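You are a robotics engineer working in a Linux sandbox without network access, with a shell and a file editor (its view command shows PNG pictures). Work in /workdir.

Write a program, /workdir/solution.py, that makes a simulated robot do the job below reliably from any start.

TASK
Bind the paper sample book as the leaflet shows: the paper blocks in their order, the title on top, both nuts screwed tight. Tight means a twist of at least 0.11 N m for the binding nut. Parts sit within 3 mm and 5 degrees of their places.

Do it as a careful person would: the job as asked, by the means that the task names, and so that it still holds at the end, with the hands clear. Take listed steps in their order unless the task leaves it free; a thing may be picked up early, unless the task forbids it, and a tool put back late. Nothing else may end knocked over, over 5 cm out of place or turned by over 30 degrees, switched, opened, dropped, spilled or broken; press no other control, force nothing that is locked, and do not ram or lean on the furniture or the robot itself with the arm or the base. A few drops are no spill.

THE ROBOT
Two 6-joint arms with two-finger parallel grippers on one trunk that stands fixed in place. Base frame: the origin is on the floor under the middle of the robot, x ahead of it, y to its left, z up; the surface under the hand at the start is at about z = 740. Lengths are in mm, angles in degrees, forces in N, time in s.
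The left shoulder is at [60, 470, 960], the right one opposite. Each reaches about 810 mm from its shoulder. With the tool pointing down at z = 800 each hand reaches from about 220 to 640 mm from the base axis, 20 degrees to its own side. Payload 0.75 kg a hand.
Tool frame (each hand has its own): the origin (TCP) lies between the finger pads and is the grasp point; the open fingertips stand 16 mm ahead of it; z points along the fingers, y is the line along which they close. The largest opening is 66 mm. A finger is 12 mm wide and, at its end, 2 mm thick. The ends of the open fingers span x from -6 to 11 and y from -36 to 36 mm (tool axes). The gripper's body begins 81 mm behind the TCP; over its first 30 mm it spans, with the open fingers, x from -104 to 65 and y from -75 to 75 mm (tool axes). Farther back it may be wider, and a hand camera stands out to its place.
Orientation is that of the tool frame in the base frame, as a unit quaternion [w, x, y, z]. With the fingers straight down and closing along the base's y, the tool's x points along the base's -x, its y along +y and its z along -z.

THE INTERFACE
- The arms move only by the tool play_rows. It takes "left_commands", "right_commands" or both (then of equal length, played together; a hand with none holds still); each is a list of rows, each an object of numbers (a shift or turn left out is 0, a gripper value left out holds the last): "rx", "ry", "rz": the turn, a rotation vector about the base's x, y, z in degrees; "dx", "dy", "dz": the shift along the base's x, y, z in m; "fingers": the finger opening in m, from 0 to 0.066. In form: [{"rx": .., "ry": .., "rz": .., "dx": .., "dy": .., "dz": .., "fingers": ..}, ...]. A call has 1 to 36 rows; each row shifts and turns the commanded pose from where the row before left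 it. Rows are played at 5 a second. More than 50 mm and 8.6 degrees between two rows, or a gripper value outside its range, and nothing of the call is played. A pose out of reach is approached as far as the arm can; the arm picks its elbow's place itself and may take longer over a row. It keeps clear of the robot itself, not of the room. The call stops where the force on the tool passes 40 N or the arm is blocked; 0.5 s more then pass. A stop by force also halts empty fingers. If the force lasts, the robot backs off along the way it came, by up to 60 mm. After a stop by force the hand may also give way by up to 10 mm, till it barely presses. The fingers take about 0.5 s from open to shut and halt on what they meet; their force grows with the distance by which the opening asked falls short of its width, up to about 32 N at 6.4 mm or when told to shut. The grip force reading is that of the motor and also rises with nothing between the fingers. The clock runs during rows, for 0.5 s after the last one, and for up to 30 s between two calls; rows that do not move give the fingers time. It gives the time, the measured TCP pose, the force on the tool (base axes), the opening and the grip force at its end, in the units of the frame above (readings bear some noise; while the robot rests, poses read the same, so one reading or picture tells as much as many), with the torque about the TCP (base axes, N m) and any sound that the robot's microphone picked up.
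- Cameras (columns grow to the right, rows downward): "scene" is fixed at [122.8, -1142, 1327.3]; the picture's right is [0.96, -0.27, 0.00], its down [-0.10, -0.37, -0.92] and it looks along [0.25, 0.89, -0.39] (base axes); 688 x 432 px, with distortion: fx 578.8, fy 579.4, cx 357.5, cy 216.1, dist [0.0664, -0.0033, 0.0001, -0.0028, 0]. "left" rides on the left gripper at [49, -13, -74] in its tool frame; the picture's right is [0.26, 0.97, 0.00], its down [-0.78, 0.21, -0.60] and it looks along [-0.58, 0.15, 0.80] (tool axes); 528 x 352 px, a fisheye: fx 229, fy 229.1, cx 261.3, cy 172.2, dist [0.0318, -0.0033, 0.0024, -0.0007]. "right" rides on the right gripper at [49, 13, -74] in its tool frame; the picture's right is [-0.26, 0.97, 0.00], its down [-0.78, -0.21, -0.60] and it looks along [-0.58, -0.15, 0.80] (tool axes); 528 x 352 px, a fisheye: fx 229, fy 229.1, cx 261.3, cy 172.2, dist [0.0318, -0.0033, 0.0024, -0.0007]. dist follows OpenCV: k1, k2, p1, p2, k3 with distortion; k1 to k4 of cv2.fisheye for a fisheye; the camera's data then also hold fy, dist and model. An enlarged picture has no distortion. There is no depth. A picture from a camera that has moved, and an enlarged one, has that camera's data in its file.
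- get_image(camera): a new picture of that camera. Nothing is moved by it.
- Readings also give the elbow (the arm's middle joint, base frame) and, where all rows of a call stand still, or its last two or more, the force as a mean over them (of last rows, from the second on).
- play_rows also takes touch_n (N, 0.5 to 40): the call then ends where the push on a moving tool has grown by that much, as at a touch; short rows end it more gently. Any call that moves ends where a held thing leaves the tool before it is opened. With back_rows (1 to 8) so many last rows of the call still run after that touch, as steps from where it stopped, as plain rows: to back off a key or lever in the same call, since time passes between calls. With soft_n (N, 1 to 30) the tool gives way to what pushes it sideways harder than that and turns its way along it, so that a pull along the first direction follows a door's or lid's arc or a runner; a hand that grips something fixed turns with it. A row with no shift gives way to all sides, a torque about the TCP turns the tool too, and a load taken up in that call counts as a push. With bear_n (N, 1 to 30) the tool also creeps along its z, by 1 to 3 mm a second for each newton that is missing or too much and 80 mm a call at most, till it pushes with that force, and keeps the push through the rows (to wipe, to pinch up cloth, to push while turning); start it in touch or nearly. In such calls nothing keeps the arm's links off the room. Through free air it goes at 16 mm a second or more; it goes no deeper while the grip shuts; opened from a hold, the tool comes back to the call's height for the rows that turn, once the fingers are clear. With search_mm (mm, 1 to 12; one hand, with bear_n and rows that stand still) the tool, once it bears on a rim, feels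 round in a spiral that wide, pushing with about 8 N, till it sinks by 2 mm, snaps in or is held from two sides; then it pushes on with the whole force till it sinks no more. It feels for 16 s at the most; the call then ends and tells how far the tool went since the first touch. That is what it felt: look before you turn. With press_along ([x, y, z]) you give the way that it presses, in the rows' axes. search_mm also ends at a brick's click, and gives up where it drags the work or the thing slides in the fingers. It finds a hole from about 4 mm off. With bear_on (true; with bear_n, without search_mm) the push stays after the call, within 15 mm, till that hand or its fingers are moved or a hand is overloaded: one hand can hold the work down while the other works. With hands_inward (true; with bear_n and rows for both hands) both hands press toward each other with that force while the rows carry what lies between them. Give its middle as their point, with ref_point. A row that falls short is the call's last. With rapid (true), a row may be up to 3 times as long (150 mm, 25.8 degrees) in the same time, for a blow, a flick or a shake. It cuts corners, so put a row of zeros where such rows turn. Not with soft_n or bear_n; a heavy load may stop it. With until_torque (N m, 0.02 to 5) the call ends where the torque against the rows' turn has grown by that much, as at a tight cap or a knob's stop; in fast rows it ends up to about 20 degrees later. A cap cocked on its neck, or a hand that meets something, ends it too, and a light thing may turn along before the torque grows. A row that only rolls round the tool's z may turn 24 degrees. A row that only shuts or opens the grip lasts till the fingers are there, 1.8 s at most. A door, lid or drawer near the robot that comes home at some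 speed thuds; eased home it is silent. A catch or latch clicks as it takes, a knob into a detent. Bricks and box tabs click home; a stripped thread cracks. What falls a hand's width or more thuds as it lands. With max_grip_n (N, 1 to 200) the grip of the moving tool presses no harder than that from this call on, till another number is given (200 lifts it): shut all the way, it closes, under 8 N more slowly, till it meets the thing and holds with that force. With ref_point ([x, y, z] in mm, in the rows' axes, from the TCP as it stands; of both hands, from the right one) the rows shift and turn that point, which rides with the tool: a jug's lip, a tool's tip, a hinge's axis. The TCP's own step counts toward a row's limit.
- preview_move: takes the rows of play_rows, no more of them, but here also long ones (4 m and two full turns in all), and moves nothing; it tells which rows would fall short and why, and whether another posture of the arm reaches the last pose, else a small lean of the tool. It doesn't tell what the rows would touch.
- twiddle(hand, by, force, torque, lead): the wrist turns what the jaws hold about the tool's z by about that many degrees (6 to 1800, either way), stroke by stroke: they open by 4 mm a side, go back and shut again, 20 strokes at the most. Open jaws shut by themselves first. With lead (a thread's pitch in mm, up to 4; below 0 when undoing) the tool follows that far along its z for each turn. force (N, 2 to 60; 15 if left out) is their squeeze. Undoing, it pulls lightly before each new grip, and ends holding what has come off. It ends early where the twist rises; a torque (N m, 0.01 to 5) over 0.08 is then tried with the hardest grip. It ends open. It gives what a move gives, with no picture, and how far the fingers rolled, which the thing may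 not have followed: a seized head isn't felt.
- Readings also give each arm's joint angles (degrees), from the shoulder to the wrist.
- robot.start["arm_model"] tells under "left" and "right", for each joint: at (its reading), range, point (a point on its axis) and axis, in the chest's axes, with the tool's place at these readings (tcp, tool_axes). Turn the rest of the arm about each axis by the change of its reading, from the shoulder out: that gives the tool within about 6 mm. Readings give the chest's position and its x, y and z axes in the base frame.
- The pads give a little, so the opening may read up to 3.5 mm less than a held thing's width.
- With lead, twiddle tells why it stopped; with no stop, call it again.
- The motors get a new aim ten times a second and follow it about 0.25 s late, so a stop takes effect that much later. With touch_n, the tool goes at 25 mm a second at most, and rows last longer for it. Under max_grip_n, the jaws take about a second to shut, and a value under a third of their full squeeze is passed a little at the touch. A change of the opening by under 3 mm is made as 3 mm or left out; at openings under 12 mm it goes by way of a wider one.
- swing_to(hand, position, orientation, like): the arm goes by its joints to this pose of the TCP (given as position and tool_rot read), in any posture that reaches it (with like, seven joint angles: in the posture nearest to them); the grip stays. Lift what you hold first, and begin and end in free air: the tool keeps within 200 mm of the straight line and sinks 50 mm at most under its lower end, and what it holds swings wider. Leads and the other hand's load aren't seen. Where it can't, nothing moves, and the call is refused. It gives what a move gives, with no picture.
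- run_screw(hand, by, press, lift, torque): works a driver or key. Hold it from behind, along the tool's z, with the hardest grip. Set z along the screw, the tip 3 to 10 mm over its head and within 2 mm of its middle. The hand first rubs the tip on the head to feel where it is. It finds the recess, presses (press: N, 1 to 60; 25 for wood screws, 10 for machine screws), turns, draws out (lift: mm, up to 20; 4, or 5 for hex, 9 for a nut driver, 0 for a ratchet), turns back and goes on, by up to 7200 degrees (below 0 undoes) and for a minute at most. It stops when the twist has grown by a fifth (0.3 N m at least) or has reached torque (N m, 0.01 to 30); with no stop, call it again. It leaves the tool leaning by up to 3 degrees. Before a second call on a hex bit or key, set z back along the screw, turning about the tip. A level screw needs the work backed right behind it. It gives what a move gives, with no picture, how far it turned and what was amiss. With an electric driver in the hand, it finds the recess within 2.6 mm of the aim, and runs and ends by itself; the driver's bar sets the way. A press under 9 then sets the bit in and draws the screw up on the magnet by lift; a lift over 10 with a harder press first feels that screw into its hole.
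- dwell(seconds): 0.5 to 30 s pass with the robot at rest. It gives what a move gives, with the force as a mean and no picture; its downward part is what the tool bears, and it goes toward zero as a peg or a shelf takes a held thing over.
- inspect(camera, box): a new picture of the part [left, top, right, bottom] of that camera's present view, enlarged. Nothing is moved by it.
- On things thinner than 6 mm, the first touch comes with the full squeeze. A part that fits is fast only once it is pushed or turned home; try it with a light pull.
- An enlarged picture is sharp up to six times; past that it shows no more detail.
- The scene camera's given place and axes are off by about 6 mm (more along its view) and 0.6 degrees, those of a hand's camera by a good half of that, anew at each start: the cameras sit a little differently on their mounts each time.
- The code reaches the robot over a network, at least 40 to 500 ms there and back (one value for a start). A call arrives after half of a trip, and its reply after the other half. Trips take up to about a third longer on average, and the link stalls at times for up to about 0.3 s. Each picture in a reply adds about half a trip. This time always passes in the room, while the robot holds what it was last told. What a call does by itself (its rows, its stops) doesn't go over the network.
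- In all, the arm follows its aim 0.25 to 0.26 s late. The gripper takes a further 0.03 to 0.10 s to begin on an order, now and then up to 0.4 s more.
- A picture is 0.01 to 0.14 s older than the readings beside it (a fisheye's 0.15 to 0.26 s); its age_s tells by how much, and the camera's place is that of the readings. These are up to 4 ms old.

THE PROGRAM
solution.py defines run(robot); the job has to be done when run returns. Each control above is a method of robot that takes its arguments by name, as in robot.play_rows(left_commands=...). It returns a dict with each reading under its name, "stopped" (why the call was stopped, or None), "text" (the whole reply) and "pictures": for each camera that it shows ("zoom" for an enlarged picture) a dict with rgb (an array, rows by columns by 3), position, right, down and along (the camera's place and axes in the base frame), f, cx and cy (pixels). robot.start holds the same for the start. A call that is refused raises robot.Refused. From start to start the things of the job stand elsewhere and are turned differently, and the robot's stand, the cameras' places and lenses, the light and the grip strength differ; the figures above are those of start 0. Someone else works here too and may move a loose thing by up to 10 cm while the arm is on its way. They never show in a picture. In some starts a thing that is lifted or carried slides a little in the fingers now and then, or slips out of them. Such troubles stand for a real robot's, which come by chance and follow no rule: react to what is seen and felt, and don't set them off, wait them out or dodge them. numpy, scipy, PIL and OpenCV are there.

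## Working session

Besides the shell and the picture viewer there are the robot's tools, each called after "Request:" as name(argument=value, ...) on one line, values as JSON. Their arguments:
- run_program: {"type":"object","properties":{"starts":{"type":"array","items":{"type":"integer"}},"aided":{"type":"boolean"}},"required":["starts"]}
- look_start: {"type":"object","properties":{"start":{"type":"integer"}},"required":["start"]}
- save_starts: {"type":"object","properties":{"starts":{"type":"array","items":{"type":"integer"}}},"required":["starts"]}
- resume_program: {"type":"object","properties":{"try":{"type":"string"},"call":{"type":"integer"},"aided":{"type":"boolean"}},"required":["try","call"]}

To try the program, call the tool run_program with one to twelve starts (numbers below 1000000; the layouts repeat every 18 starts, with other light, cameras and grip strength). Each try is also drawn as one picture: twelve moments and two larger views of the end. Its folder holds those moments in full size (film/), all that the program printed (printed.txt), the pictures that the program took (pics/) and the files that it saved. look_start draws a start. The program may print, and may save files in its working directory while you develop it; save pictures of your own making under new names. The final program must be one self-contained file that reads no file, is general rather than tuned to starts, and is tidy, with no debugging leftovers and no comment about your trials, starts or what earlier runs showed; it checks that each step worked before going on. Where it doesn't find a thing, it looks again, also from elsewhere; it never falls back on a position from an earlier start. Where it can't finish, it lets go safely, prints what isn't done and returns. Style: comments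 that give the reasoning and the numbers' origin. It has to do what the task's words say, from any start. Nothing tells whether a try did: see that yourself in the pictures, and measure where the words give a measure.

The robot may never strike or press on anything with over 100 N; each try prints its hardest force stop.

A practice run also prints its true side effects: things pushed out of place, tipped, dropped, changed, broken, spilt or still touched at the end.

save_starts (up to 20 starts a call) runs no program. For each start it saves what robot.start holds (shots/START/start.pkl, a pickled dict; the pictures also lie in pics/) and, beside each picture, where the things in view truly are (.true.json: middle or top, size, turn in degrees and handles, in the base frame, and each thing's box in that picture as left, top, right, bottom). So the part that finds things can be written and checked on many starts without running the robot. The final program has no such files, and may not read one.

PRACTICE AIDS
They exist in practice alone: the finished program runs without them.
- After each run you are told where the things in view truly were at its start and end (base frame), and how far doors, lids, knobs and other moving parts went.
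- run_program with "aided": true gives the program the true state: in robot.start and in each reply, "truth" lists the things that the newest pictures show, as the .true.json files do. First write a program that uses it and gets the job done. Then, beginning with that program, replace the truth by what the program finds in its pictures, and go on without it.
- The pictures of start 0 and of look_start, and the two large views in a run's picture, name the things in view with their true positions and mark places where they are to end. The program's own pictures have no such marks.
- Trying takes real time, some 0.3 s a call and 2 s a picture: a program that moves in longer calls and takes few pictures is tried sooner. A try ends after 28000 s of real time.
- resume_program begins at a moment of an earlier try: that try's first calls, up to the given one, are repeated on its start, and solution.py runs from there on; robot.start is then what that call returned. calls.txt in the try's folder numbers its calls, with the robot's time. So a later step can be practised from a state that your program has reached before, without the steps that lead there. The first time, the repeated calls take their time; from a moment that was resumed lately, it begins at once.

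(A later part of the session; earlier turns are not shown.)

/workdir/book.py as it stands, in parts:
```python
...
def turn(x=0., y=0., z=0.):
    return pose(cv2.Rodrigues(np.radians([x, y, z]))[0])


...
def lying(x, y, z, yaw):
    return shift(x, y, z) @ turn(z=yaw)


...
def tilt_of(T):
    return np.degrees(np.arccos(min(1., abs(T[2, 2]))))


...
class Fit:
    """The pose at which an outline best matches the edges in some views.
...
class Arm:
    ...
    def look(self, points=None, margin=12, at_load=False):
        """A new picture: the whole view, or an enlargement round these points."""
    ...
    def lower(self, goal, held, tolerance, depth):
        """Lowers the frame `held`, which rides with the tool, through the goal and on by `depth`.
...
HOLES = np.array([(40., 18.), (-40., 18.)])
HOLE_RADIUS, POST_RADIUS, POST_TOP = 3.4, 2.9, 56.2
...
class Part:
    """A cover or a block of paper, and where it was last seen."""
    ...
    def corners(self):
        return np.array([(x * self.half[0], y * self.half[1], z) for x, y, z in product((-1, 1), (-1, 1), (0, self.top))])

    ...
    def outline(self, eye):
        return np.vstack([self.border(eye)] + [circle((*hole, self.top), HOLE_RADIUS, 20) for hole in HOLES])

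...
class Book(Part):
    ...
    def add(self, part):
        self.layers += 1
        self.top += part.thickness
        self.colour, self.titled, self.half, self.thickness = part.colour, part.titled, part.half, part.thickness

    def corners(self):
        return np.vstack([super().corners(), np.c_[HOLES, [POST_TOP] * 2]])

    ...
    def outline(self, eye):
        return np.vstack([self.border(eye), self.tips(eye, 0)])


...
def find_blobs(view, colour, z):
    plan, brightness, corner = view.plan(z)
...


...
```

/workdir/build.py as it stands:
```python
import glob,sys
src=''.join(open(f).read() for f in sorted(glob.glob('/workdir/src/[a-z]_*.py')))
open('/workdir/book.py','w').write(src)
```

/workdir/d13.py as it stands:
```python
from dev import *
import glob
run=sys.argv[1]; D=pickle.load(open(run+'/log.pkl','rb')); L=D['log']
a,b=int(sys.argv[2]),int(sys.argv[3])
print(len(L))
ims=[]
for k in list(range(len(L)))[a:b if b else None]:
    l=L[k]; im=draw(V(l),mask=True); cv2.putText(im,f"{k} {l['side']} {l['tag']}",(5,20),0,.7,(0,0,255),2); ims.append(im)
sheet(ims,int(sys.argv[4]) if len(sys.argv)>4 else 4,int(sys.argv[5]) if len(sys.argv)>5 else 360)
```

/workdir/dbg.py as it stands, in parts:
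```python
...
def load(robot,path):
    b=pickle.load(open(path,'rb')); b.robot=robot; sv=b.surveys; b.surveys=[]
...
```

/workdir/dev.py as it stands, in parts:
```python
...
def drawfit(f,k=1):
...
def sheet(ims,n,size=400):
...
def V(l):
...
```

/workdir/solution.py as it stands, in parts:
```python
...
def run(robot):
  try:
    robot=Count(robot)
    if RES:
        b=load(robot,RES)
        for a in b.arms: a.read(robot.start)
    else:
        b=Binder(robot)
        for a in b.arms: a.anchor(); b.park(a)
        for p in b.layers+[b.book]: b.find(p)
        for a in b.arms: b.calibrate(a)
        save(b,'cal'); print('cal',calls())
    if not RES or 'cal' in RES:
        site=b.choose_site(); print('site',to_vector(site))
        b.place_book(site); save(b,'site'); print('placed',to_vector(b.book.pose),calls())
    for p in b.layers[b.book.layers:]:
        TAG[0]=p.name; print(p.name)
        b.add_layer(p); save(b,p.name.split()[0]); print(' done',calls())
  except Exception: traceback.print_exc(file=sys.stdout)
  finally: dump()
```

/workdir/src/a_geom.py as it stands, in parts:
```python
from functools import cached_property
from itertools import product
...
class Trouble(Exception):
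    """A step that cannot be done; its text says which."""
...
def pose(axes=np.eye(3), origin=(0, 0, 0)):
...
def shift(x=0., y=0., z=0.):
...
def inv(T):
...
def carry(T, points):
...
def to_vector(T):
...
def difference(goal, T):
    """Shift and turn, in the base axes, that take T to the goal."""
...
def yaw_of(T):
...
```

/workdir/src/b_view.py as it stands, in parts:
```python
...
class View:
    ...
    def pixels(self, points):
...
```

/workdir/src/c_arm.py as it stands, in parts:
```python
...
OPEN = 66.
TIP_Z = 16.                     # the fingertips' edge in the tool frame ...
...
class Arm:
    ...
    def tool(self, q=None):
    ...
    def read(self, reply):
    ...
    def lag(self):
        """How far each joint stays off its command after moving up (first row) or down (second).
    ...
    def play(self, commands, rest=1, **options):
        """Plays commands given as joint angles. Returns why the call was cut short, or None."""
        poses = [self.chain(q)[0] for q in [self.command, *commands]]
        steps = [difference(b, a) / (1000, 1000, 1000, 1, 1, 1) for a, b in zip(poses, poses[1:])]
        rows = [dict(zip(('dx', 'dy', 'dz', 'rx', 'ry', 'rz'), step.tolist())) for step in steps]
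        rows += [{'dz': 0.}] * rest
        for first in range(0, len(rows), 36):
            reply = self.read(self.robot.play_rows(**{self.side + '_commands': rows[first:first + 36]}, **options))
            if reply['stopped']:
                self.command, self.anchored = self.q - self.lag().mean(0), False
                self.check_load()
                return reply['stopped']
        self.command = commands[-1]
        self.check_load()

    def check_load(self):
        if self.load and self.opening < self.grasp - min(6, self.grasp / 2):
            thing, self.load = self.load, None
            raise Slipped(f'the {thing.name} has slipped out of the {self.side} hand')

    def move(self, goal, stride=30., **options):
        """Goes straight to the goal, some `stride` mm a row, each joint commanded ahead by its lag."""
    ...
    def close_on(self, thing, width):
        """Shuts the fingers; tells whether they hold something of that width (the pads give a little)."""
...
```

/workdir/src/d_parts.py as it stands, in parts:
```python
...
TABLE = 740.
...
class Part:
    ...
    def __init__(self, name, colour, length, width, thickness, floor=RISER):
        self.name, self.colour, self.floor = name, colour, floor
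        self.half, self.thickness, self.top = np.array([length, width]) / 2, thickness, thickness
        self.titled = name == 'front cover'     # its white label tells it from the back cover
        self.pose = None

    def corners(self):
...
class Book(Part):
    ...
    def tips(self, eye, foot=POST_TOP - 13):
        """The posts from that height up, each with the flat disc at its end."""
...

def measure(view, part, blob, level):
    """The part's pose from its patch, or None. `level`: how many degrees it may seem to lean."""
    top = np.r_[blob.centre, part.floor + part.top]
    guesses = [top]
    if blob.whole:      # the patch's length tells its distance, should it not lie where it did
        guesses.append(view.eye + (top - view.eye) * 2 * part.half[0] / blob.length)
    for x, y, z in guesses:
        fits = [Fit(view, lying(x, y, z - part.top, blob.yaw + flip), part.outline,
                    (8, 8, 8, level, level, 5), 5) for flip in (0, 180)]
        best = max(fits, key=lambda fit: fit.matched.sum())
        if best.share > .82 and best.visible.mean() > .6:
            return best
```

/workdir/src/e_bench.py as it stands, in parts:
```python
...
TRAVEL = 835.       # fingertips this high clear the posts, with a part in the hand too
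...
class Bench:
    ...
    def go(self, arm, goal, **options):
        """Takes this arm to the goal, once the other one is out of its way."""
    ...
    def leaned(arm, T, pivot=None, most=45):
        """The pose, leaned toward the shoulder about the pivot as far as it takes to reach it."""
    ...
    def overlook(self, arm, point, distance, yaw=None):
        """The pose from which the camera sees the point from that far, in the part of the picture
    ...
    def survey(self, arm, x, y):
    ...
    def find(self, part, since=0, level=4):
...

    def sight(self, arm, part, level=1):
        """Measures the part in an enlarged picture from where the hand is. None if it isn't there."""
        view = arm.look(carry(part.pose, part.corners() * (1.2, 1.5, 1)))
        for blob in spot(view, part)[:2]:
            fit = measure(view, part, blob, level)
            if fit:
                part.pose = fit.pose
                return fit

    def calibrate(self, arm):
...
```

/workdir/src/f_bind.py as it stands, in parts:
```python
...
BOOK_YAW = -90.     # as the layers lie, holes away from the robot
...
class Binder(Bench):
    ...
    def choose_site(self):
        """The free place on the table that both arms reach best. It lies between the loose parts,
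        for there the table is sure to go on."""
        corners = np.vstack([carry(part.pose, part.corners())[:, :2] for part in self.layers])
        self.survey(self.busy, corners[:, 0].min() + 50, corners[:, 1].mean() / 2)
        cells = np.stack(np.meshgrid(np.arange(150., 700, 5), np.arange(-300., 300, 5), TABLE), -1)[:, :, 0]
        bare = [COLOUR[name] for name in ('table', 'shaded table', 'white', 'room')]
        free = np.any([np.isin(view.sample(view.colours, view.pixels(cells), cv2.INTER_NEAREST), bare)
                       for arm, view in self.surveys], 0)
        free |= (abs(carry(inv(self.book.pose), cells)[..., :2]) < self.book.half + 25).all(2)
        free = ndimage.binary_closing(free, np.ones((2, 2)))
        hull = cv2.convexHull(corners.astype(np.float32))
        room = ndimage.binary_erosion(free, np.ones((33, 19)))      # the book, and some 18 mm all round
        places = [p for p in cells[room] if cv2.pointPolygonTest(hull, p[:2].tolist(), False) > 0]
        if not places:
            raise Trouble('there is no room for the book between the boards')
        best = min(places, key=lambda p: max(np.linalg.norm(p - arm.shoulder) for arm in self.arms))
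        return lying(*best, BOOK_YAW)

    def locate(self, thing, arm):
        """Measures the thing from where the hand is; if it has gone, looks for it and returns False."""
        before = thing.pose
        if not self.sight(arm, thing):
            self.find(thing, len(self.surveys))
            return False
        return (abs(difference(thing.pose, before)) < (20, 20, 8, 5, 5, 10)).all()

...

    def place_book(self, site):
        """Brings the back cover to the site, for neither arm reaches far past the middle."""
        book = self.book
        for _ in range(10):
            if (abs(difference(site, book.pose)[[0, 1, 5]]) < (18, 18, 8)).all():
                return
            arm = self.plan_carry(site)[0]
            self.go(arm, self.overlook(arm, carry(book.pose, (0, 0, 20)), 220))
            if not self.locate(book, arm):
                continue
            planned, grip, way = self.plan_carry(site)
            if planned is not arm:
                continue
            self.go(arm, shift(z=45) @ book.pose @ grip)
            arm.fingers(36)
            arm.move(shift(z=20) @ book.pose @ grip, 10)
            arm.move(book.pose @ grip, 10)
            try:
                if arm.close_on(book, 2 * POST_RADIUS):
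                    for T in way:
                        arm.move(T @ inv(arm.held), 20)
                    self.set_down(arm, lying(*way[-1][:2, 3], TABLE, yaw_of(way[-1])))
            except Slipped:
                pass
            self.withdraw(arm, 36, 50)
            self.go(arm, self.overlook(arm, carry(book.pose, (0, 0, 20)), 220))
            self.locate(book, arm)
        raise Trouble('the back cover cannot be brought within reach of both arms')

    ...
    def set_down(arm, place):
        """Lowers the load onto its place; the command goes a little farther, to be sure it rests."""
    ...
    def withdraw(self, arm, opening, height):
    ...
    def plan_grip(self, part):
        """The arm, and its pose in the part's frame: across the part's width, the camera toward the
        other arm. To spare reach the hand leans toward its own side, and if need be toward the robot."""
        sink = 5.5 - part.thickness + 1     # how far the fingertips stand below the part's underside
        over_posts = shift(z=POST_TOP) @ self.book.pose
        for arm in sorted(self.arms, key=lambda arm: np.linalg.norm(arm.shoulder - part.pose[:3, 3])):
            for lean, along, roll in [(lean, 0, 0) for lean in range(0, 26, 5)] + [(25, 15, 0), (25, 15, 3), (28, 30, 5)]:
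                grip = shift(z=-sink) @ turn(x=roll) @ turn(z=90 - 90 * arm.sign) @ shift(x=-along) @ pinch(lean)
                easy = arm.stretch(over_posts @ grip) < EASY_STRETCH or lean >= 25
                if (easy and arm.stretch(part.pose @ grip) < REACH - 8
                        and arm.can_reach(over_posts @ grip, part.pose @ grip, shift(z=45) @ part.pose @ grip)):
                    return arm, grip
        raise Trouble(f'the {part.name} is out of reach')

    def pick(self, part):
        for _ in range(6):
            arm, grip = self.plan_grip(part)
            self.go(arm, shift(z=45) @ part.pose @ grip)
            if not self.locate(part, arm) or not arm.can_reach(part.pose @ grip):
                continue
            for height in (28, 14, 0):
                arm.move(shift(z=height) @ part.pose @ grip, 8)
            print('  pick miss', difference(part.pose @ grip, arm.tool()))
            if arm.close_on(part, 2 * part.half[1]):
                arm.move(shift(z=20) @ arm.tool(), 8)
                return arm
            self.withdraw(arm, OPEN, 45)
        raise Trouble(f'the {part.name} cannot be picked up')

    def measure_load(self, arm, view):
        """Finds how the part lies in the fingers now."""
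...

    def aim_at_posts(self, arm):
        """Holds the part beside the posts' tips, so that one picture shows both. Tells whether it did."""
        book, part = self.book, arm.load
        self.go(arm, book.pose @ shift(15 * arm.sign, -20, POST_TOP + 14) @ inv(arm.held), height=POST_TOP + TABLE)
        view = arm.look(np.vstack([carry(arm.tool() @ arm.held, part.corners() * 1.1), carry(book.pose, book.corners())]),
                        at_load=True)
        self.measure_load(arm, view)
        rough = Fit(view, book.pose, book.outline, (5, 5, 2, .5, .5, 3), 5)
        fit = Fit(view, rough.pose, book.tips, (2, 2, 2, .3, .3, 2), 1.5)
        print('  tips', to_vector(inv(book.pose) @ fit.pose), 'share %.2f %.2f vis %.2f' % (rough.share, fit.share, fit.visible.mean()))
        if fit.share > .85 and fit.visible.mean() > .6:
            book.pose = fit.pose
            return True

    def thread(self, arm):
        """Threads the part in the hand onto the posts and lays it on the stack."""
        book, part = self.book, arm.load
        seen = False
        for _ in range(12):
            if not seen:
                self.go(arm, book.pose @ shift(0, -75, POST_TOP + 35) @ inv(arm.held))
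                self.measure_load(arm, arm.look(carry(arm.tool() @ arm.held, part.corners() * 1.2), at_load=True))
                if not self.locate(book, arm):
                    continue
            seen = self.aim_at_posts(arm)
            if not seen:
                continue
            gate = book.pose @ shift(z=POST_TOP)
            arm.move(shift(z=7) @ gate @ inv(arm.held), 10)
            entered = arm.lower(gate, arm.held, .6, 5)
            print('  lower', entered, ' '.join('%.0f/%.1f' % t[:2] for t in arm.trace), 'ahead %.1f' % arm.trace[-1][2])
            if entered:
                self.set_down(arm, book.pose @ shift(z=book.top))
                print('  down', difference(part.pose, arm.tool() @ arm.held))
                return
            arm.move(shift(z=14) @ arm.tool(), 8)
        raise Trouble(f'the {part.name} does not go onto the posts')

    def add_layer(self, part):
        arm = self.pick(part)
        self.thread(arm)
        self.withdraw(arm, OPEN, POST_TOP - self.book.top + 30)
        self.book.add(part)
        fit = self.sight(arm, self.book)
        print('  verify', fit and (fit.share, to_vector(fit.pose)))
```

View /workdir/runs/020_start4/film.png

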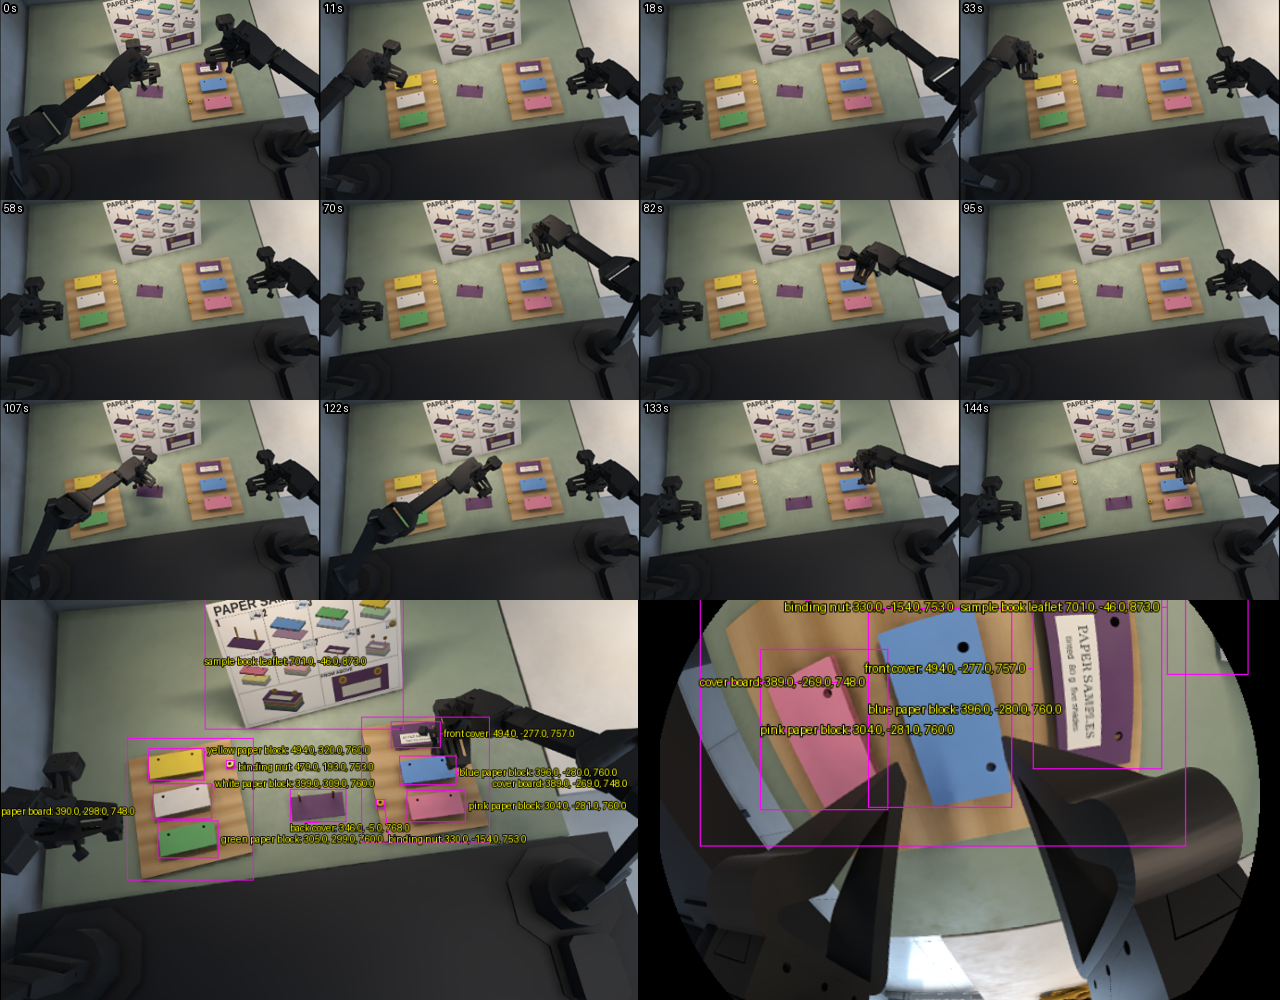

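```bash
cd /workdir && python - <<'EOF'
s=open('src/c_arm.py').read()
s=s.replace('''                self.command, self.anchored = self.q - self.lag().mean(0), False
                self.check_load()
''','''                self.command, self.anchored = self.q, False     # it is set to where the arm was then
                self.check_load()
''')
s=s.replace('''            thing, self.load = self.load, None
''','''            thing, self.load = self.load, None
            thing.pose = self.tool() @ self.held
''')
open('src/c_arm.py','w').write(s)

s=open('src/e_bench.py').read()
s=s.replace("def sight(self, arm, part, level=1):","def sight(self, arm, part, level):")
open('src/e_bench.py','w').write(s)

s=open('src/f_bind.py').read()
s=s.replace("self.survey(self.busy, corners[:, 0].min() + 50,","self.survey(self.busy, corners[:, 0].min() - 10,")
s=s.replace("if not self.sight(arm, thing):","if not self.sight(arm, thing, 1 if thing is self.book else 6):")
s=s.replace('''            if arm.close_on(part, 2 * part.half[1]):
                arm.move(shift(z=20) @ arm.tool(), 8)
                return arm
''','''            if arm.close_on(part, 2 * part.half[1]):
                return arm
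''')
s=s.replace('''        seen = False
        for _ in range(12):
''','''        seen = False
        arm.move(self.leaned(arm, shift(z=20) @ arm.tool()), 8)
        for _ in range(12):
''')
s=s.replace('''                self.set_down(arm, book.pose @ shift(z=book.top))
                print('  down', difference(part.pose, arm.tool() @ arm.held))
                return
''','''                return
''')
i=s.index('    def add_layer(self, part):')
s=s[:i]+'''    def on_posts(self, part):
        holes = carry(inv(self.book.pose) @ part.pose, np.c_[HOLES, (0, 0)])
        return (abs(holes[:, :2] - HOLES) < 5).all() and (holes[:, 2] < POST_TOP - 3).all()

    def is_seated(self, arm, part):
        """Whether the part lies flat on the stack, with both posts through it."""
        grown = copy(self.book)
        grown.add(part)
        self.go(arm, self.overlook(arm, carry(grown.pose, (0, 0, grown.top)), 170, yaw_of(grown.pose) + 90 - 90 * arm.sign))
        fit = self.sight(arm, grown, 1)
        if not fit:
            print('  not seen on the stack')
            return False
        posts = Fit(fit.view, fit.pose, grown.tips, (3, 3, 5, .3, .3, 2), 2)
        layer = Fit(fit.view, fit.pose, grown.border, (3, 3, 5, 3, 3, 2), 2)
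        gap = carry(inv(posts.pose) @ layer.pose, np.c_[HOLES, [grown.top] * 2]) - np.c_[HOLES, [grown.top] * 2]
        print('  seated', gap.ravel(), 'shares %.2f %.2f %.2f' % (fit.share, posts.share, layer.share), to_vector(fit.pose))
        self.book.pose = posts.pose if posts.share > .85 else fit.pose
        return abs(gap).max() < 2.5

    def add_layer(self, part):
        book = self.book
        for _ in range(8):
            arm = self.pick(part)
            try:
                if not self.on_posts(part):
                    self.thread(arm)
                self.set_down(arm, book.pose @ shift(z=book.top))
                print('  down', difference(part.pose, arm.tool() @ arm.held))
            except Slipped as slip:
                print(' ', slip)
            self.withdraw(arm, OPEN, max(20, TRAVEL - arm.tool()[2, 3] + TIP_Z))
            if np.linalg.norm(part.pose[:2, 3] - book.pose[:2, 3]) < 30 and self.is_seated(arm, part):
                return book.add(part)
            self.find(part, len(self.surveys), 12)
        raise Trouble(f'the {part.name} does not stay on the stack')
'''
open('src/f_bind.py','w').write(s)
s=open('src/a_geom.py').read()
s=s.replace("from functools","from copy import copy\nfrom functools")
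open('src/a_geom.py','w').write(s)
EOF
python build.py; sed -i "s#^RES=.*#RES='/workdir/runs/020_start4/site.pkl'; N[0]=71#" solution.py
```

```text
(no output)
```

Request:
resume_program(try="020_start4", call=71)

```text
start 4: the program ran to its end; ended at 298 s after 79 calls; force stops 0; side effects: none; picture: runs/021_start4/film.png
truly, at the start (base frame, mm): back cover middle [412.0, 30.0, 768.0], turned -102.0 degrees; blue paper block middle [399.0, -279.0, 760.0], turned -90.0 degrees; green paper block middle [305.0, 299.0, 760.0], turned -84.0 degrees; yellow paper block middle [494.0, 320.0, 760.0], turned -87.0 degrees; pink paper block middle [304.0, -281.0, 760.0], turned -90.0 degrees; white paper block middle [399.0, 309.0, 760.0], turned -84.0 degrees; front cover middle [494.0, -277.0, 757.0], turned -92.0 degrees; binding nut middle [479.0, 193.0, 753.0], turned 4.0 degrees; binding nut middle [330.0, -154.0, 753.0], turned 28.0 degrees; cover board middle [389.0, -269.0, 748.0], turned -89.0 degrees; paper board middle [390.0, 298.0, 748.0], turned -84.0 degrees; sample book leaflet middle [701.0, -46.0, 873.0], turned -82.0 degrees
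truly, at the end (base frame, mm): back cover middle [346.0, -5.0, 768.0], turned -91.0 degrees; blue paper block middle [361.0, -202.0, 761.0], turned -19.0 degrees; green paper block middle [305.0, 299.0, 760.0], turned -84.0 degrees; yellow paper block middle [494.0, 320.0, 760.0], turned -87.0 degrees; pink paper block middle [304.0, -281.0, 760.0], turned -90.0 degrees; white paper block middle [399.0, 309.0, 760.0], turned -84.0 degrees; front cover middle [494.0, -277.0, 757.0], turned -92.0 degrees; binding nut middle [479.0, 193.0, 753.0], turned 4.0 degrees; binding nut middle [331.0, -151.0, 753.0], turned 29.0 degrees; cover board middle [389.0, -269.0, 748.0], turned -89.0 degrees; paper board middle [390.0, 298.0, 748.0], turned -84.0 degrees; sample book leaflet middle [701.0, -46.0, 873.0], turned -82.0 degrees
blue block
  pick miss [ 1.95  0.77  0.66  0.37 -0.65 -0.18]
  held change [-2.22 -0.56  0.2  -0.37  0.11 -0.38] share 1.00
  held change [-0.22 -0.01 -4.26 -0.16 -1.62  0.39] share 1.00
  held change [ 0.03 -0.02  0.    0.03  0.   -0.  ] share 1.00
   [stopped 109 play_rows: stopped in row 14 (right hand): the held thing left the tool; the commanded pose is now the measured one]
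  the blue block has slipped out of the right hand
Traceback (most recent call last):
  File "solution.py", line 21, in run
    b.add_layer(p); save(b,p.name.split()[0]); print(' done',calls())
    ~~~~~~~~~~~^^^
  File "/workdir/book.py", line 993, in add_layer
    arm = self.pick(part)
  File "/workdir/book.py", line 918, in pick
    raise Trouble(f'the {part.name} cannot be picked up')
book.Trouble: the blue block cannot be picked up
```

```bash
cd /workdir && OMP_NUM_THREADS=1 timeout 100 python d13.py runs/021_start4 0 20 5 300; OMP_NUM_THREADS=1 timeout 60 python -c "
from dev import *
D=pickle.load(open('runs/021_start4/log.pkl','rb')); R=pickle.load(open('runs/020_start4/site.pkl','rb')).arms[1]
for p in D['play'][:24]: print(p['side'][0],p['n'],to_vector(R.tool(p['q']))[:3],p['F'],p['t'],p['stopped'] and 'STOP')
"
```

```text
26
l 18 [ 286.86 -405.48  958.88] [2.4, -1.0, -0.6] 127.0 None
r 26 [ 410.75 -293.97  852.82] [-2.3, -1.6, 0.2] 133.0 None
r 2 [ 407.69 -295.15  820.2 ] [0.5, 0.5, 1.2] 134.3 None
r 4 [ 408.21 -293.85  801.63] [0.8, 0.5, 2.0] 136.2 None
r 3 [ 408.54 -294.38  787.95] [-0.4, 0.4, 0.7] 137.6 None
r 3 [ 406.08 -295.33  772.59] [-1.5, -0.4, 0.5] 139.1 None
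r 4 [ 407.69 -295.68  790.83] [0.6, 1.1, -2.7] 142.2 None
r 3 [ 408.44 -296.21  848.77] [-0.8, -1.2, -2.7] 143.7 None
r 14 [274.38  -7.97 847.91] [-1.8, -2.5, -0.7] 147.3 None
r 1 [275.29  -6.95 852.49] [1.3, 2.3, -2.2] 148.9 None
r 44 [364.42 -10.49 958.65] [-3.1, -5.3, -1.4] 159.3 None
r 14 [ 406.79 -313.75  964.52] [3.2, 2.0, 1.0] 163.2 None
r 33 [284.63 -21.06 851.19] [-1.0, -3.6, 0.1] 171.0 None
r 1 [284.88 -20.67 845.24] [0.2, 1.0, 1.0] 172.1 None
r 1 [284.75 -21.26 850.48] [1.6, 3.4, -1.9] 173.6 None
r 44 [371.58 -24.59 958.42] [-2.9, -4.9, -2.3] 183.9 None
r 13 [ 405.79 -314.83  963.22] [3.7, 2.2, -0.7] 187.6 None
r 34 [284.71 -21.47 850.76] [-2.0, -2.8, -0.8] 195.6 None
r 45 [372.27 -21.38 959.05] [-2.7, -4.4, -2.3] 206.7 None
r 13 [ 406.89 -314.19  961.59] [4.0, 1.5, 0.7] 210.4 None
r 2 [ 366.2  -207.94  947.73] [-0.3, 1.1, -1.7] 217.0 None
r 17 [ 366.95 -217.64  962.74] [-1.5, -0.3, -1.3] 221.2 None
r 22 [ 376.93 -212.23  850.79] [-2.0, -1.7, 0.4] 227.7 None
r 2 [ 376.4  -210.32  817.9 ] [0.8, 0.4, 1.0] 228.9 None
```

View /workdir/view/a.png

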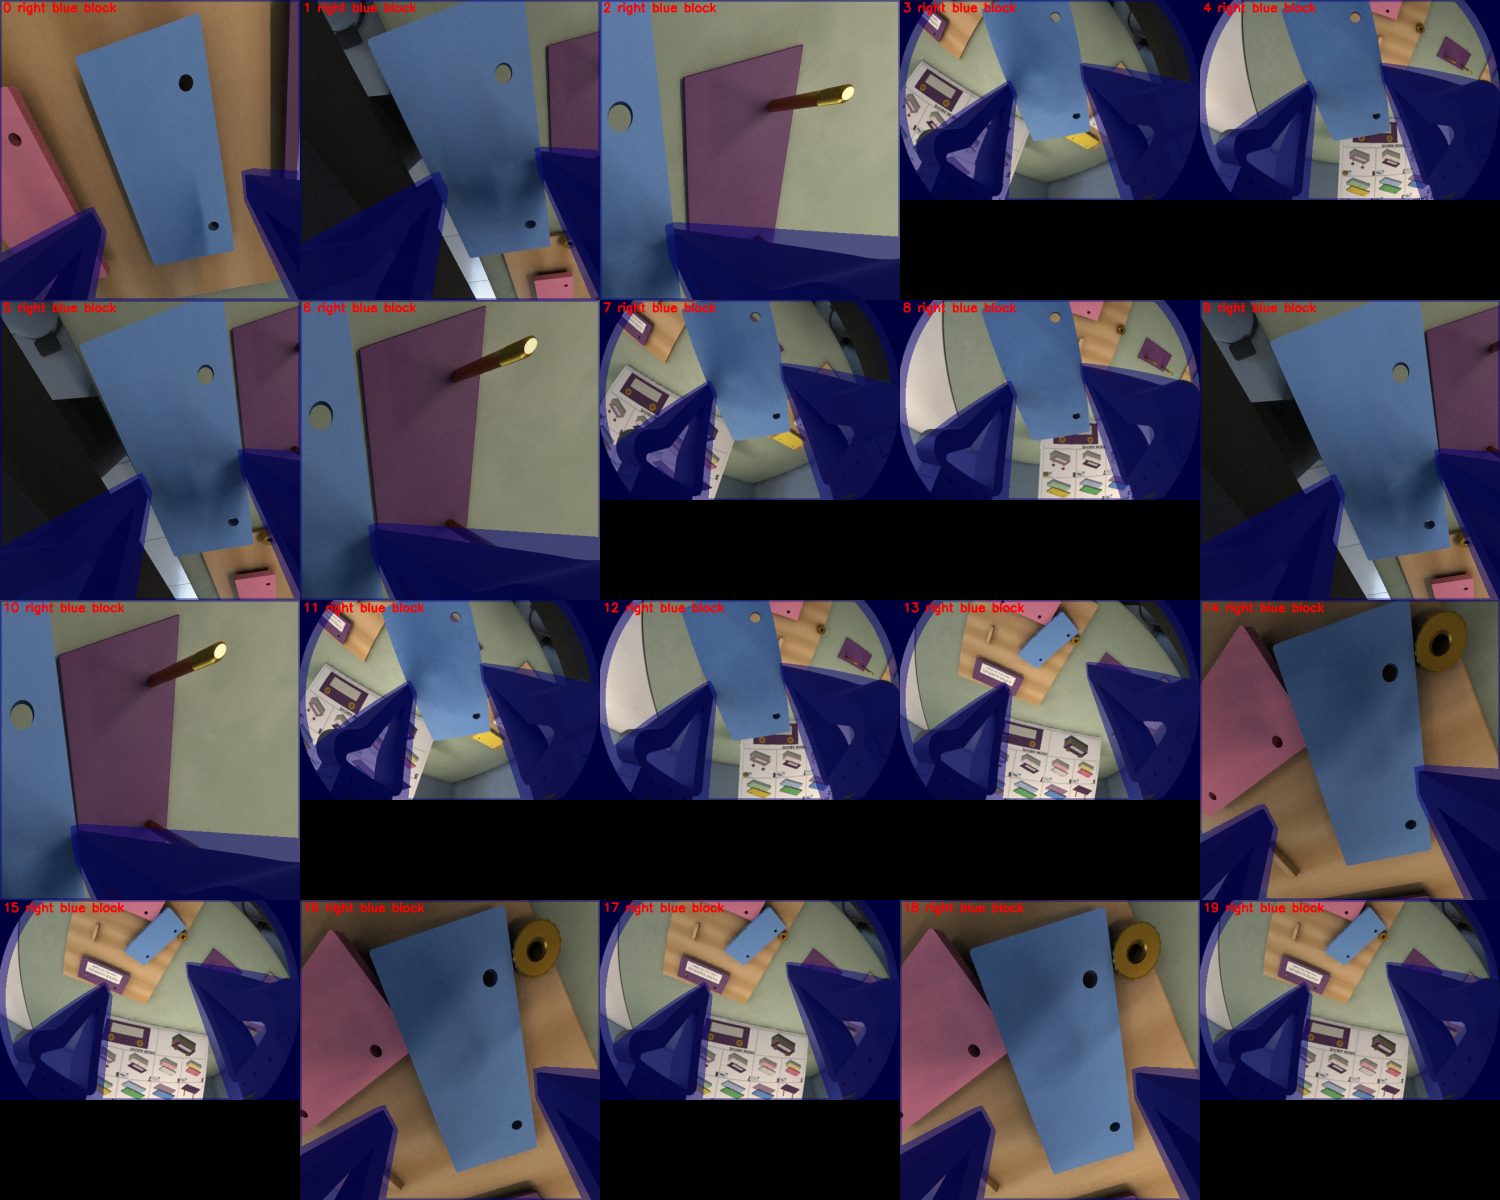

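```bash
cd /workdir && cat > d14.py <<'EOF'
from dev import *
D=pickle.load(open('runs/021_start4/log.pkl','rb')); L=D['log']
p=Part('blue block','blue',124.8,57.8,8); ims=[]
for k in (13,14,16):
    v=V(L[k]); 
    for blob in sorted(find_blobs(v,'blue',764),key=lambda b:-b.area)[:1]:
        x,y=blob.centre; print(k,blob.grounded,blob.whole,blob.length,blob.width,blob.area)
        for lev in (6,12):
          fs=[Fit(v,lying(x,y,756,blob.yaw+f),p.outline,(8,8,8,lev,lev,5),5) for f in (0,180)]
          f=max(fs,key=lambda f:f.matched.sum()); print(to_vector(f.pose),tilt_of(f.pose),f.share,f.visible.mean())
        P=carry(f.pose,f.outline[:,:3]); u=v.pixels(P); lo=np.maximum(u.min(0)-15,0).astype(int); hi=(u.max(0)+15).astype(int)
        im=drawfit(f,2)[2*lo[1]:2*hi[1],2*lo[0]:2*hi[0]]; ims.append(im)
sheet(ims,3,500)
EOF
OMP_NUM_THREADS=1 timeout 100 python d14.py
```

```text
13 0.8152173913043478 True 123.77014923095703 54.69868850708008 6544
[ 370.95 -214.44  754.32  -10.21    0.88  -20.27] 10.190803178143229 0.9459459459459459 1.0
[ 371.21 -214.24  756.55  -17.55    2.68  -20.  ] 17.663441124704285 0.9864864864864865 1.0
14 0.7781026640675763 False 133.181396484375 62.11744689941406 7805
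[ 371.88 -211.8   761.24   -3.57    0.76  -20.  ] 3.635061697801393 0.6277372262773723 0.9256756756756757
[ 370.66 -212.99  757.49  -17.45    3.27  -19.82] 17.66615623841789 1.0 0.9121621621621622
16 0.7975497702909647 True 132.5580596923828 60.5299186706543 7576
[ 371.99 -212.29  759.61   -0.26    0.23  -19.99] 0.348531881134192 0.6283783783783784 1.0
[ 370.84 -212.82  757.31  -17.35    3.28  -19.8 ] 17.565483347753183 1.0 1.0
```

```bash
cd /workdir && python - <<'EOF'
s=open('src/d_parts.py').read()
i=s.index('def measure(view, part, blob, level):')
s=s[:i]+'''def measure(view, part, blob, level):
    """The part's pose from its patch, or None. `level`: how many degrees it may lean, or seem to."""
    top = np.r_[blob.centre, part.floor + part.top]
    places = [top]
    if blob.whole:      # the patch's length tells its distance, should it not lie where it did
        places.append(view.eye + (top - view.eye) * 2 * part.half[0] / blob.length)
    for roll, (x, y, z) in product((0, -16, 16) if level > 8 else (0,), places):
        fits = [Fit(view, lying(x, y, z - part.top, blob.yaw + flip) @ turn(x=roll), part.outline,
                    (8, 8, 8, level, level, 5), 5) for flip in (0, 180)]
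        best = max(fits, key=lambda fit: fit.matched.sum())
        if best.share > .85 and best.visible.mean() > .6:
            return best
'''
open('src/d_parts.py','w').write(s)

s=open('src/e_bench.py').read()
s=s.replace('''                part.pose = fit.pose
                return fit
''','''                part.pose, part.seen_by = fit.pose, arm
                return fit
''')
open('src/e_bench.py','w').write(s)
s=open('src/d_parts.py').read()
s=s.replace("        self.pose = None\n","        self.pose, self.seen_by = None, None\n")
open('src/d_parts.py','w').write(s)

s=open('src/f_bind.py').read()
s=s.replace('''        before = thing.pose
        if not self.sight(arm, thing, 1 if thing is self.book else 6):
            self.find(thing, len(self.surveys))
''','''        before, level = thing.pose, 1 if thing is self.book else 12
        if not self.sight(arm, thing, level):
            self.find(thing, len(self.surveys), level)
''')
s=s.replace("        sink = 5.5 - part.thickness + 1 ","        sink = max(.5, 6.5 - part.thickness) ")
i=s.index('    def aim_at_posts'); j=s.index('    def on_posts')
s=s[:i]+'''    def aim_at_posts(self, arm):
        """Holds the part beside the posts' tips, so that one picture shows both. Tells whether it did."""
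        book, part = self.book, arm.load
        self.go(arm, book.pose @ shift(15 * arm.sign, -20, POST_TOP + 14) @ inv(arm.held), height=POST_TOP + TABLE + 12)
        view = arm.look(np.vstack([carry(arm.tool() @ arm.held, part.corners() * 1.1), carry(book.pose, book.corners())]),
                        at_load=True)
        self.measure_load(arm, view)
        for x, y in product((0, -7, 7), repeat=2):      # a try that failed may have pushed the book
            rough = Fit(view, book.pose @ shift(x, y), book.outline, (5, 5, 2, .5, .5, 4), 4)
            fit = Fit(view, rough.pose, book.tips, (2, 2, 2, .3, .3, 2), 1.5)
            print('  tips', to_vector(inv(book.pose) @ fit.pose), 'share %.2f %.2f vis %.2f' % (rough.share, fit.share, fit.visible.mean()))
            if fit.share > .85 and fit.visible.mean() > .6:
                book.pose = fit.pose
                return True

    def thread(self, arm):
        """Threads the part in the hand onto the posts' tips. Tells whether it has."""
        arm.move(self.leaned(arm, shift(z=20) @ arm.tool()), 8)
        for _ in range(8):
            if not self.aim_at_posts(arm):
                break
            gate = self.book.pose @ shift(z=POST_TOP)
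            arm.move(shift(z=7) @ gate @ inv(arm.held), 10)
            entered = arm.lower(gate, arm.held, .6, 5)
            print('  lower', entered, ' '.join('%.0f/%.1f' % t[:2] for t in arm.trace), 'ahead %.1f' % arm.trace[-1][2])
            if entered:
                return True
            arm.move(shift(z=14) @ arm.tool(), 8)

    def check_book(self, arm):
        """Each arm has its own small errors, so it measures the book for itself."""
        for _ in range(4):
            if self.book.seen_by is arm:
                return
            self.go(arm, self.overlook(arm, carry(self.book.pose, (0, 0, 20)), 200, BOOK_YAW + 90 - 90 * arm.sign))
            if not self.locate(self.book, arm):
                self.book.seen_by = None
            self.place_book()
        raise Trouble('the book cannot be measured')

'''+s[j:]
i=s.index('    def add_layer')
s=s[:i]+'''    def add_layer(self, part):
        book = self.book
        for _ in range(8):
            self.check_book(self.plan_grip(part)[0])
            arm = self.pick(part)
            try:
                if self.on_posts(part) or self.thread(arm):
                    self.set_down(arm, book.pose @ shift(z=book.top))
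                    print('  down', difference(part.pose, arm.tool() @ arm.held))
                else:       # back to where it lay, to have a free view of the book
                    book.seen_by = None
                    self.go(arm, shift(z=25) @ part.pose @ inv(arm.held))
                    self.set_down(arm, part.pose)
            except Slipped as slip:
                print(' ', slip)
            self.withdraw(arm, OPEN, max(20, TRAVEL - arm.tool()[2, 3] + TIP_Z))
            if np.linalg.norm(part.pose[:2, 3] - book.pose[:2, 3]) < 30 and self.is_seated(arm, part):
                return book.add(part)
            self.find(part, len(self.surveys), 12)
        raise Trouble(f'the {part.name} does not stay on the stack')
'''
s=s.replace("def place_book(self, site):","def place_book(self):").replace('''        book = self.book
        for _ in range(10):
            if (abs(difference(site, book.pose)[[0, 1, 5]]) < (18, 18, 8)).all():''','''        book, site = self.book, self.site
        for _ in range(10):
            if (abs(difference(site, book.pose)[[0, 1, 5]]) < (30, 30, 10)).all():''')
s=s.replace("        return lying(*best, BOOK_YAW)","        self.site = lying(*best, BOOK_YAW)")
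open('src/f_bind.py','w').write(s)
s=open('solution.py').read()
s=s.replace("site=b.choose_site(); print('site',to_vector(site))","b.choose_site(); print('site',to_vector(b.site))").replace("b.place_book(site)","b.place_book()")
s=s.replace("        for a in b.arms: a.read(robot.start)\n","        for a in b.arms: a.read(robot.start)\n        if not hasattr(b,'site'): b.site=b.book.pose; b.book.seen_by=None\n")
open('solution.py','w').write(s)
EOF
python build.py
```

```text
(no output)
```

Request:
resume_program(try="020_start4", call=71)

```text
start 4: the program ran to its end; ended at 553 s after 251 calls; force stops 0; side effects: none; picture: runs/022_start4/film.png
truly, at the start (base frame, mm): back cover middle [412.0, 30.0, 768.0], turned -102.0 degrees; blue paper block middle [399.0, -279.0, 760.0], turned -90.0 degrees; green paper block middle [305.0, 299.0, 760.0], turned -84.0 degrees; yellow paper block middle [494.0, 320.0, 760.0], turned -87.0 degrees; pink paper block middle [304.0, -281.0, 760.0], turned -90.0 degrees; white paper block middle [399.0, 309.0, 760.0], turned -84.0 degrees; front cover middle [494.0, -277.0, 757.0], turned -92.0 degrees; binding nut middle [479.0, 193.0, 753.0], turned 4.0 degrees; binding nut middle [330.0, -154.0, 753.0], turned 28.0 degrees; cover board middle [389.0, -269.0, 748.0], turned -89.0 degrees; paper board middle [390.0, 298.0, 748.0], turned -84.0 degrees; sample book leaflet middle [701.0, -46.0, 873.0], turned -82.0 degrees
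truly, at the end (base frame, mm): back cover middle [347.0, -5.0, 768.0], turned -90.0 degrees; blue paper block middle [347.0, -4.0, 747.0], turned -90.0 degrees; green paper block middle [348.0, -5.0, 755.0], turned -90.0 degrees; yellow paper block middle [348.0, -5.0, 763.0], turned -90.0 degrees; pink paper block middle [347.0, -5.0, 771.0], turned -90.0 degrees; white paper block middle [348.0, -5.0, 784.0], turned -90.0 degrees; front cover middle [494.0, -277.0, 757.0], turned -92.0 degrees; binding nut middle [479.0, 193.0, 753.0], turned 4.0 degrees; binding nut middle [330.0, -153.0, 753.0], turned 28.0 degrees; cover board middle [389.0, -269.0, 748.0], turned -89.0 degrees; paper board middle [390.0, 298.0, 748.0], turned -84.0 degrees
    0.82] share 0.29 0.75 vis 0.05
  tips [ 0.41  8.08  0.   -0.01 -0.   -0.7 ] share 0.19 0.00 vis 0.50
  tips [-6.75 -0.13 -0.11 -0.   -0.    0.05] share 0.44 0.35 vis 0.56
  tips [-7.   -6.55  0.02 -0.    0.   -0.02] share 0.16 0.00 vis 0.00
  tips [-7.13  4.97 -0.09 -0.02 -0.01  0.15] share 0.09 0.23 vis 0.50
  tips [ 7.24  0.7   0.11 -0.03 -0.01 -0.44] share 0.42 0.11 vis 0.75
  tips [ 7.   -7.29 -0.01  0.   -0.    1.44] share 0.29 0.00 vis 0.00
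  tips [ 5.15  5.62 -0.26  0.03 -0.    1.  ] share 0.22 0.11 vis 0.50
  pick miss [-0.26 -1.09 -0.64  0.01  0.05 -0.12]
   [stopped 204 play_rows: stopped in row 3 (right hand): the held thing left the tool; the commanded pose is now the measured one]
  the pink block has slipped out of the right hand
  pick miss [ 0.18 -0.86 -0.06  0.04 -0.17  0.24]
  held change [-1.75  0.28  0.42 -0.5   0.04  0.05] share 1.00
  tips [-0.11 -0.12 -0.1  -0.04  0.06  0.24] share 0.95 0.98 vis 0.70
  lower True 5/3.1 6/1.2 6/1.0 5/1.6 5/0.8 5/0.7 5/0.7 5/0.7 5/0.7 5/0.5 5/0.4 3/0.8 3/0.8 3/1.1 3/0.5 3/0.4 1/0.6 -1/0.7 -2/0.8 -6/0.5 ahead 2.1
  down [-1.69 -2.41 -0.39 -0.71  0.54 -0.2 ]
  seated [ 0.45 -0.25  0.3   0.45 -0.12  0.5 ] shares 0.99 0.98 1.00 [360.65 -13.42 742.01  -0.94   1.15 -90.9 ]
 done call 248
white block
  pick miss [-0.88  0.17  0.25  0.02  0.07  0.01]
  held change [ 1.67  0.04 -6.08 -0.12  0.78  0.24] share 1.00
  tips [-0.63 -0.2  -0.23 -0.2  -0.   -0.16] share 0.92 0.98 vis 0.69
  lower True 8/0.6 8/0.6 6/0.7 5/0.5 5/0.7 4/0.2 3/0.7 2/0.3 -0/0.4 -1/0.5 -5/0.8 -10/1.0 ahead -1.4
  down [-1.28  2.25 -6.68  0.59  0.29  0.12]
  not seen on the stack
Traceback (most recent call last):
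  File "solution.py", line 22, in run
    b.add_layer(p); save(b,p.name.split()[0]); print(' done',calls())
    ~~~~~~~~~~~^^^
  File "/workdir/book.py", line 996, in add_layer
    self.check_book(self.plan_grip(part)[0])
    ~~~~~~~~~~~~~~~^^^^^^^^^^^^^^^^^^^^^^^^^
  File "/workdir/book.py", line 968, in check_book
    if not self.locate(self.book, arm):
           ~~~~~~~~~~~^^^^^^^^^^^^^^^^
  File "/workdir/book.py", line 826, in locate
    self.find(thing, len(self.surveys), level)
    ~~~~~~~~~^^^^^^^^^^^^^^^^^^^^^^^^^^^^^^^^^
  File "/workdir/book.py", line 755, in find
    part.pose = self.search(part, recognise, since)
                ~~~~~~~~~~~^^^^^^^^^^^^^^^^^^^^^^^^
  File "/workdir/book.py", line 747, in search
    raise Trouble(f'the {thing.name} is nowhere to be seen')
book.Trouble: the book is nowhere to be seen
```

```bash
cd /workdir && cut -c1-170 runs/022_start4/printed.txt | head -52
```

```text
blue block
  pick miss [-0.33 -0.49 -0.64 -0.06  0.18 -0.13]
  held change [-1.15  0.23  0.4  -0.27 -0.07  0.01] share 0.99
  tips [-0.19 -0.22  0.3  -0.03  0.06 -0.01] share 0.97 0.98 vis 0.69
  lower True 6/2.6 7/0.4 6/0.5 4/1.3 4/0.3 4/1.2 3/0.9 3/0.9 2/1.1 2/0.3 -0/0.3 -1/0.6 -5/0.6 -7/0.4 ahead -0.8
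  down [-0.   -1.13 -0.94 -0.02 -0.07 -0.22]
  seated [-0.02 -0.12  0.63 -0.02 -0.06  0.7 ] shares 0.99 1.00 1.00 [356.56 -15.85 740.49   0.41  -0.1  -92.29]
 done call 105
green block
  pick miss [-0.94  0.59  1.17  0.1   0.1   0.01]
  held change [ 1.22 -0.03  0.67  0.1   0.05  0.03] share 0.99
  tips [-0.17 -0.14 -1.73 -0.01 -0.06 -0.07] share 0.92 0.98 vis 0.72
  lower True 4/3.3 5/0.9 5/0.4 3/0.9 3/0.2 2/0.4 -0/0.3 -0/0.5 -3/1.4 -8/0.5 ahead -2.5
  down [-0.93  1.4  -4.    0.2   0.06  0.19]
  seated [ 0.28  0.13 -0.39  0.29 -0.15  0.14] shares 0.97 0.97 1.00 [346.94  -1.61 741.79  -0.48  -0.82 -89.22]
 done call 135
yellow block
  pick miss [-0.3   0.32  1.05 -0.    0.03 -0.03]
  held change [ 0.85  0.2  -0.09  0.66  0.07 -0.  ] share 1.00
  tips [ 0.34 -0.37 -0.63  0.03  0.02 -0.07] share 0.98 0.98 vis 0.70
  lower True 6/1.8 6/1.0 5/0.9 5/0.9 6/0.4 5/1.3 5/0.7 5/0.5 5/1.1 5/0.8 5/0.5 5/0.6 3/0.6 1/0.6 -1/0.5 -5/0.7 ahead 0.1
  down [-1.21  1.67 -2.51  0.57  0.28  0.02]
  seated [ 0.84 -0.03 -0.03  0.85  0.09  1.  ] shares 0.98 0.98 1.00 [347.69  -3.09 742.06  -0.99  -0.97 -89.16]
 done call 168
pink block
  pick miss [-0.31  0.53 -0.3   0.09 -0.16  0.04]
  held change [-2.13  0.54  0.18  0.14  0.05  0.05] share 1.00
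  tips [ 0.22  0.28 -1.26  0.27  0.05  0.16] share 1.00 1.00 vis 0.56
  tips [-0.01 -6.17  0.03 -0.   -0.    0.82] share 0.29 0.75 vis 0.05
  tips [ 0.41  8.08  0.   -0.01 -0.   -0.7 ] share 0.19 0.00 vis 0.50
  tips [-6.75 -0.13 -0.11 -0.   -0.    0.05] share 0.44 0.35 vis 0.56
  tips [-7.   -6.55  0.02 -0.    0.   -0.02] share 0.16 0.00 vis 0.00
  tips [-7.13  4.97 -0.09 -0.02 -0.01  0.15] share 0.09 0.23 vis 0.50
  tips [ 7.24  0.7   0.11 -0.03 -0.01 -0.44] share 0.42 0.11 vis 0.75
  tips [ 7.   -7.29 -0.01  0.   -0.    1.44] share 0.29 0.00 vis 0.00
  tips [ 5.15  5.62 -0.26  0.03 -0.    1.  ] share 0.22 0.11 vis 0.50
  pick miss [-0.26 -1.09 -0.64  0.01  0.05 -0.12]
   [stopped 204 play_rows: stopped in row 3 (right hand): the held thing left the tool; the commanded pose is now the measured one]
  the pink block has slipped out of the right hand
  pick miss [ 0.18 -0.86 -0.06  0.04 -0.17  0.24]
  held change [-1.75  0.28  0.42 -0.5   0.04  0.05] share 1.00
  tips [-0.11 -0.12 -0.1  -0.04  0.06  0.24] share 0.95 0.98 vis 0.70
  lower True 5/3.1 6/1.2 6/1.0 5/1.6 5/0.8 5/0.7 5/0.7 5/0.7 5/0.7 5/0.5 5/0.4 3/0.8 3/0.8 3/1.1 3/0.5 3/0.4 1/0.6 -1/0.7 -2/0.8 -6/0.5 ahead 2.1
  down [-1.69 -2.41 -0.39 -0.71  0.54 -0.2 ]
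  seated [ 0.45 -0.25  0.3   0.45 -0.12  0.5 ] shares 0.99 0.98 1.00 [360.65 -13.42 742.01  -0.94   1.15 -90.9 ]
 done call 248
white block
  pick miss [-0.88  0.17  0.25  0.02  0.07  0.01]
  held change [ 1.67  0.04 -6.08 -0.12  0.78  0.24] share 1.00
  tips [-0.63 -0.2  -0.23 -0.2  -0.   -0.16] share 0.92 0.98 vis 0.69
  lower True 8/0.6 8/0.6 6/0.7 5/0.5 5/0.7 4/0.2 3/0.7 2/0.3 -0/0.4 -1/0.5 -5/0.8 -10/1.0 ahead -1.4
  down [-1.28  2.25 -6.68  0.59  0.29  0.12]
```

```bash
cd /workdir && OMP_NUM_THREADS=1 timeout 100 python d13.py runs/022_start4 0 30 6 260
```

```text
44
```

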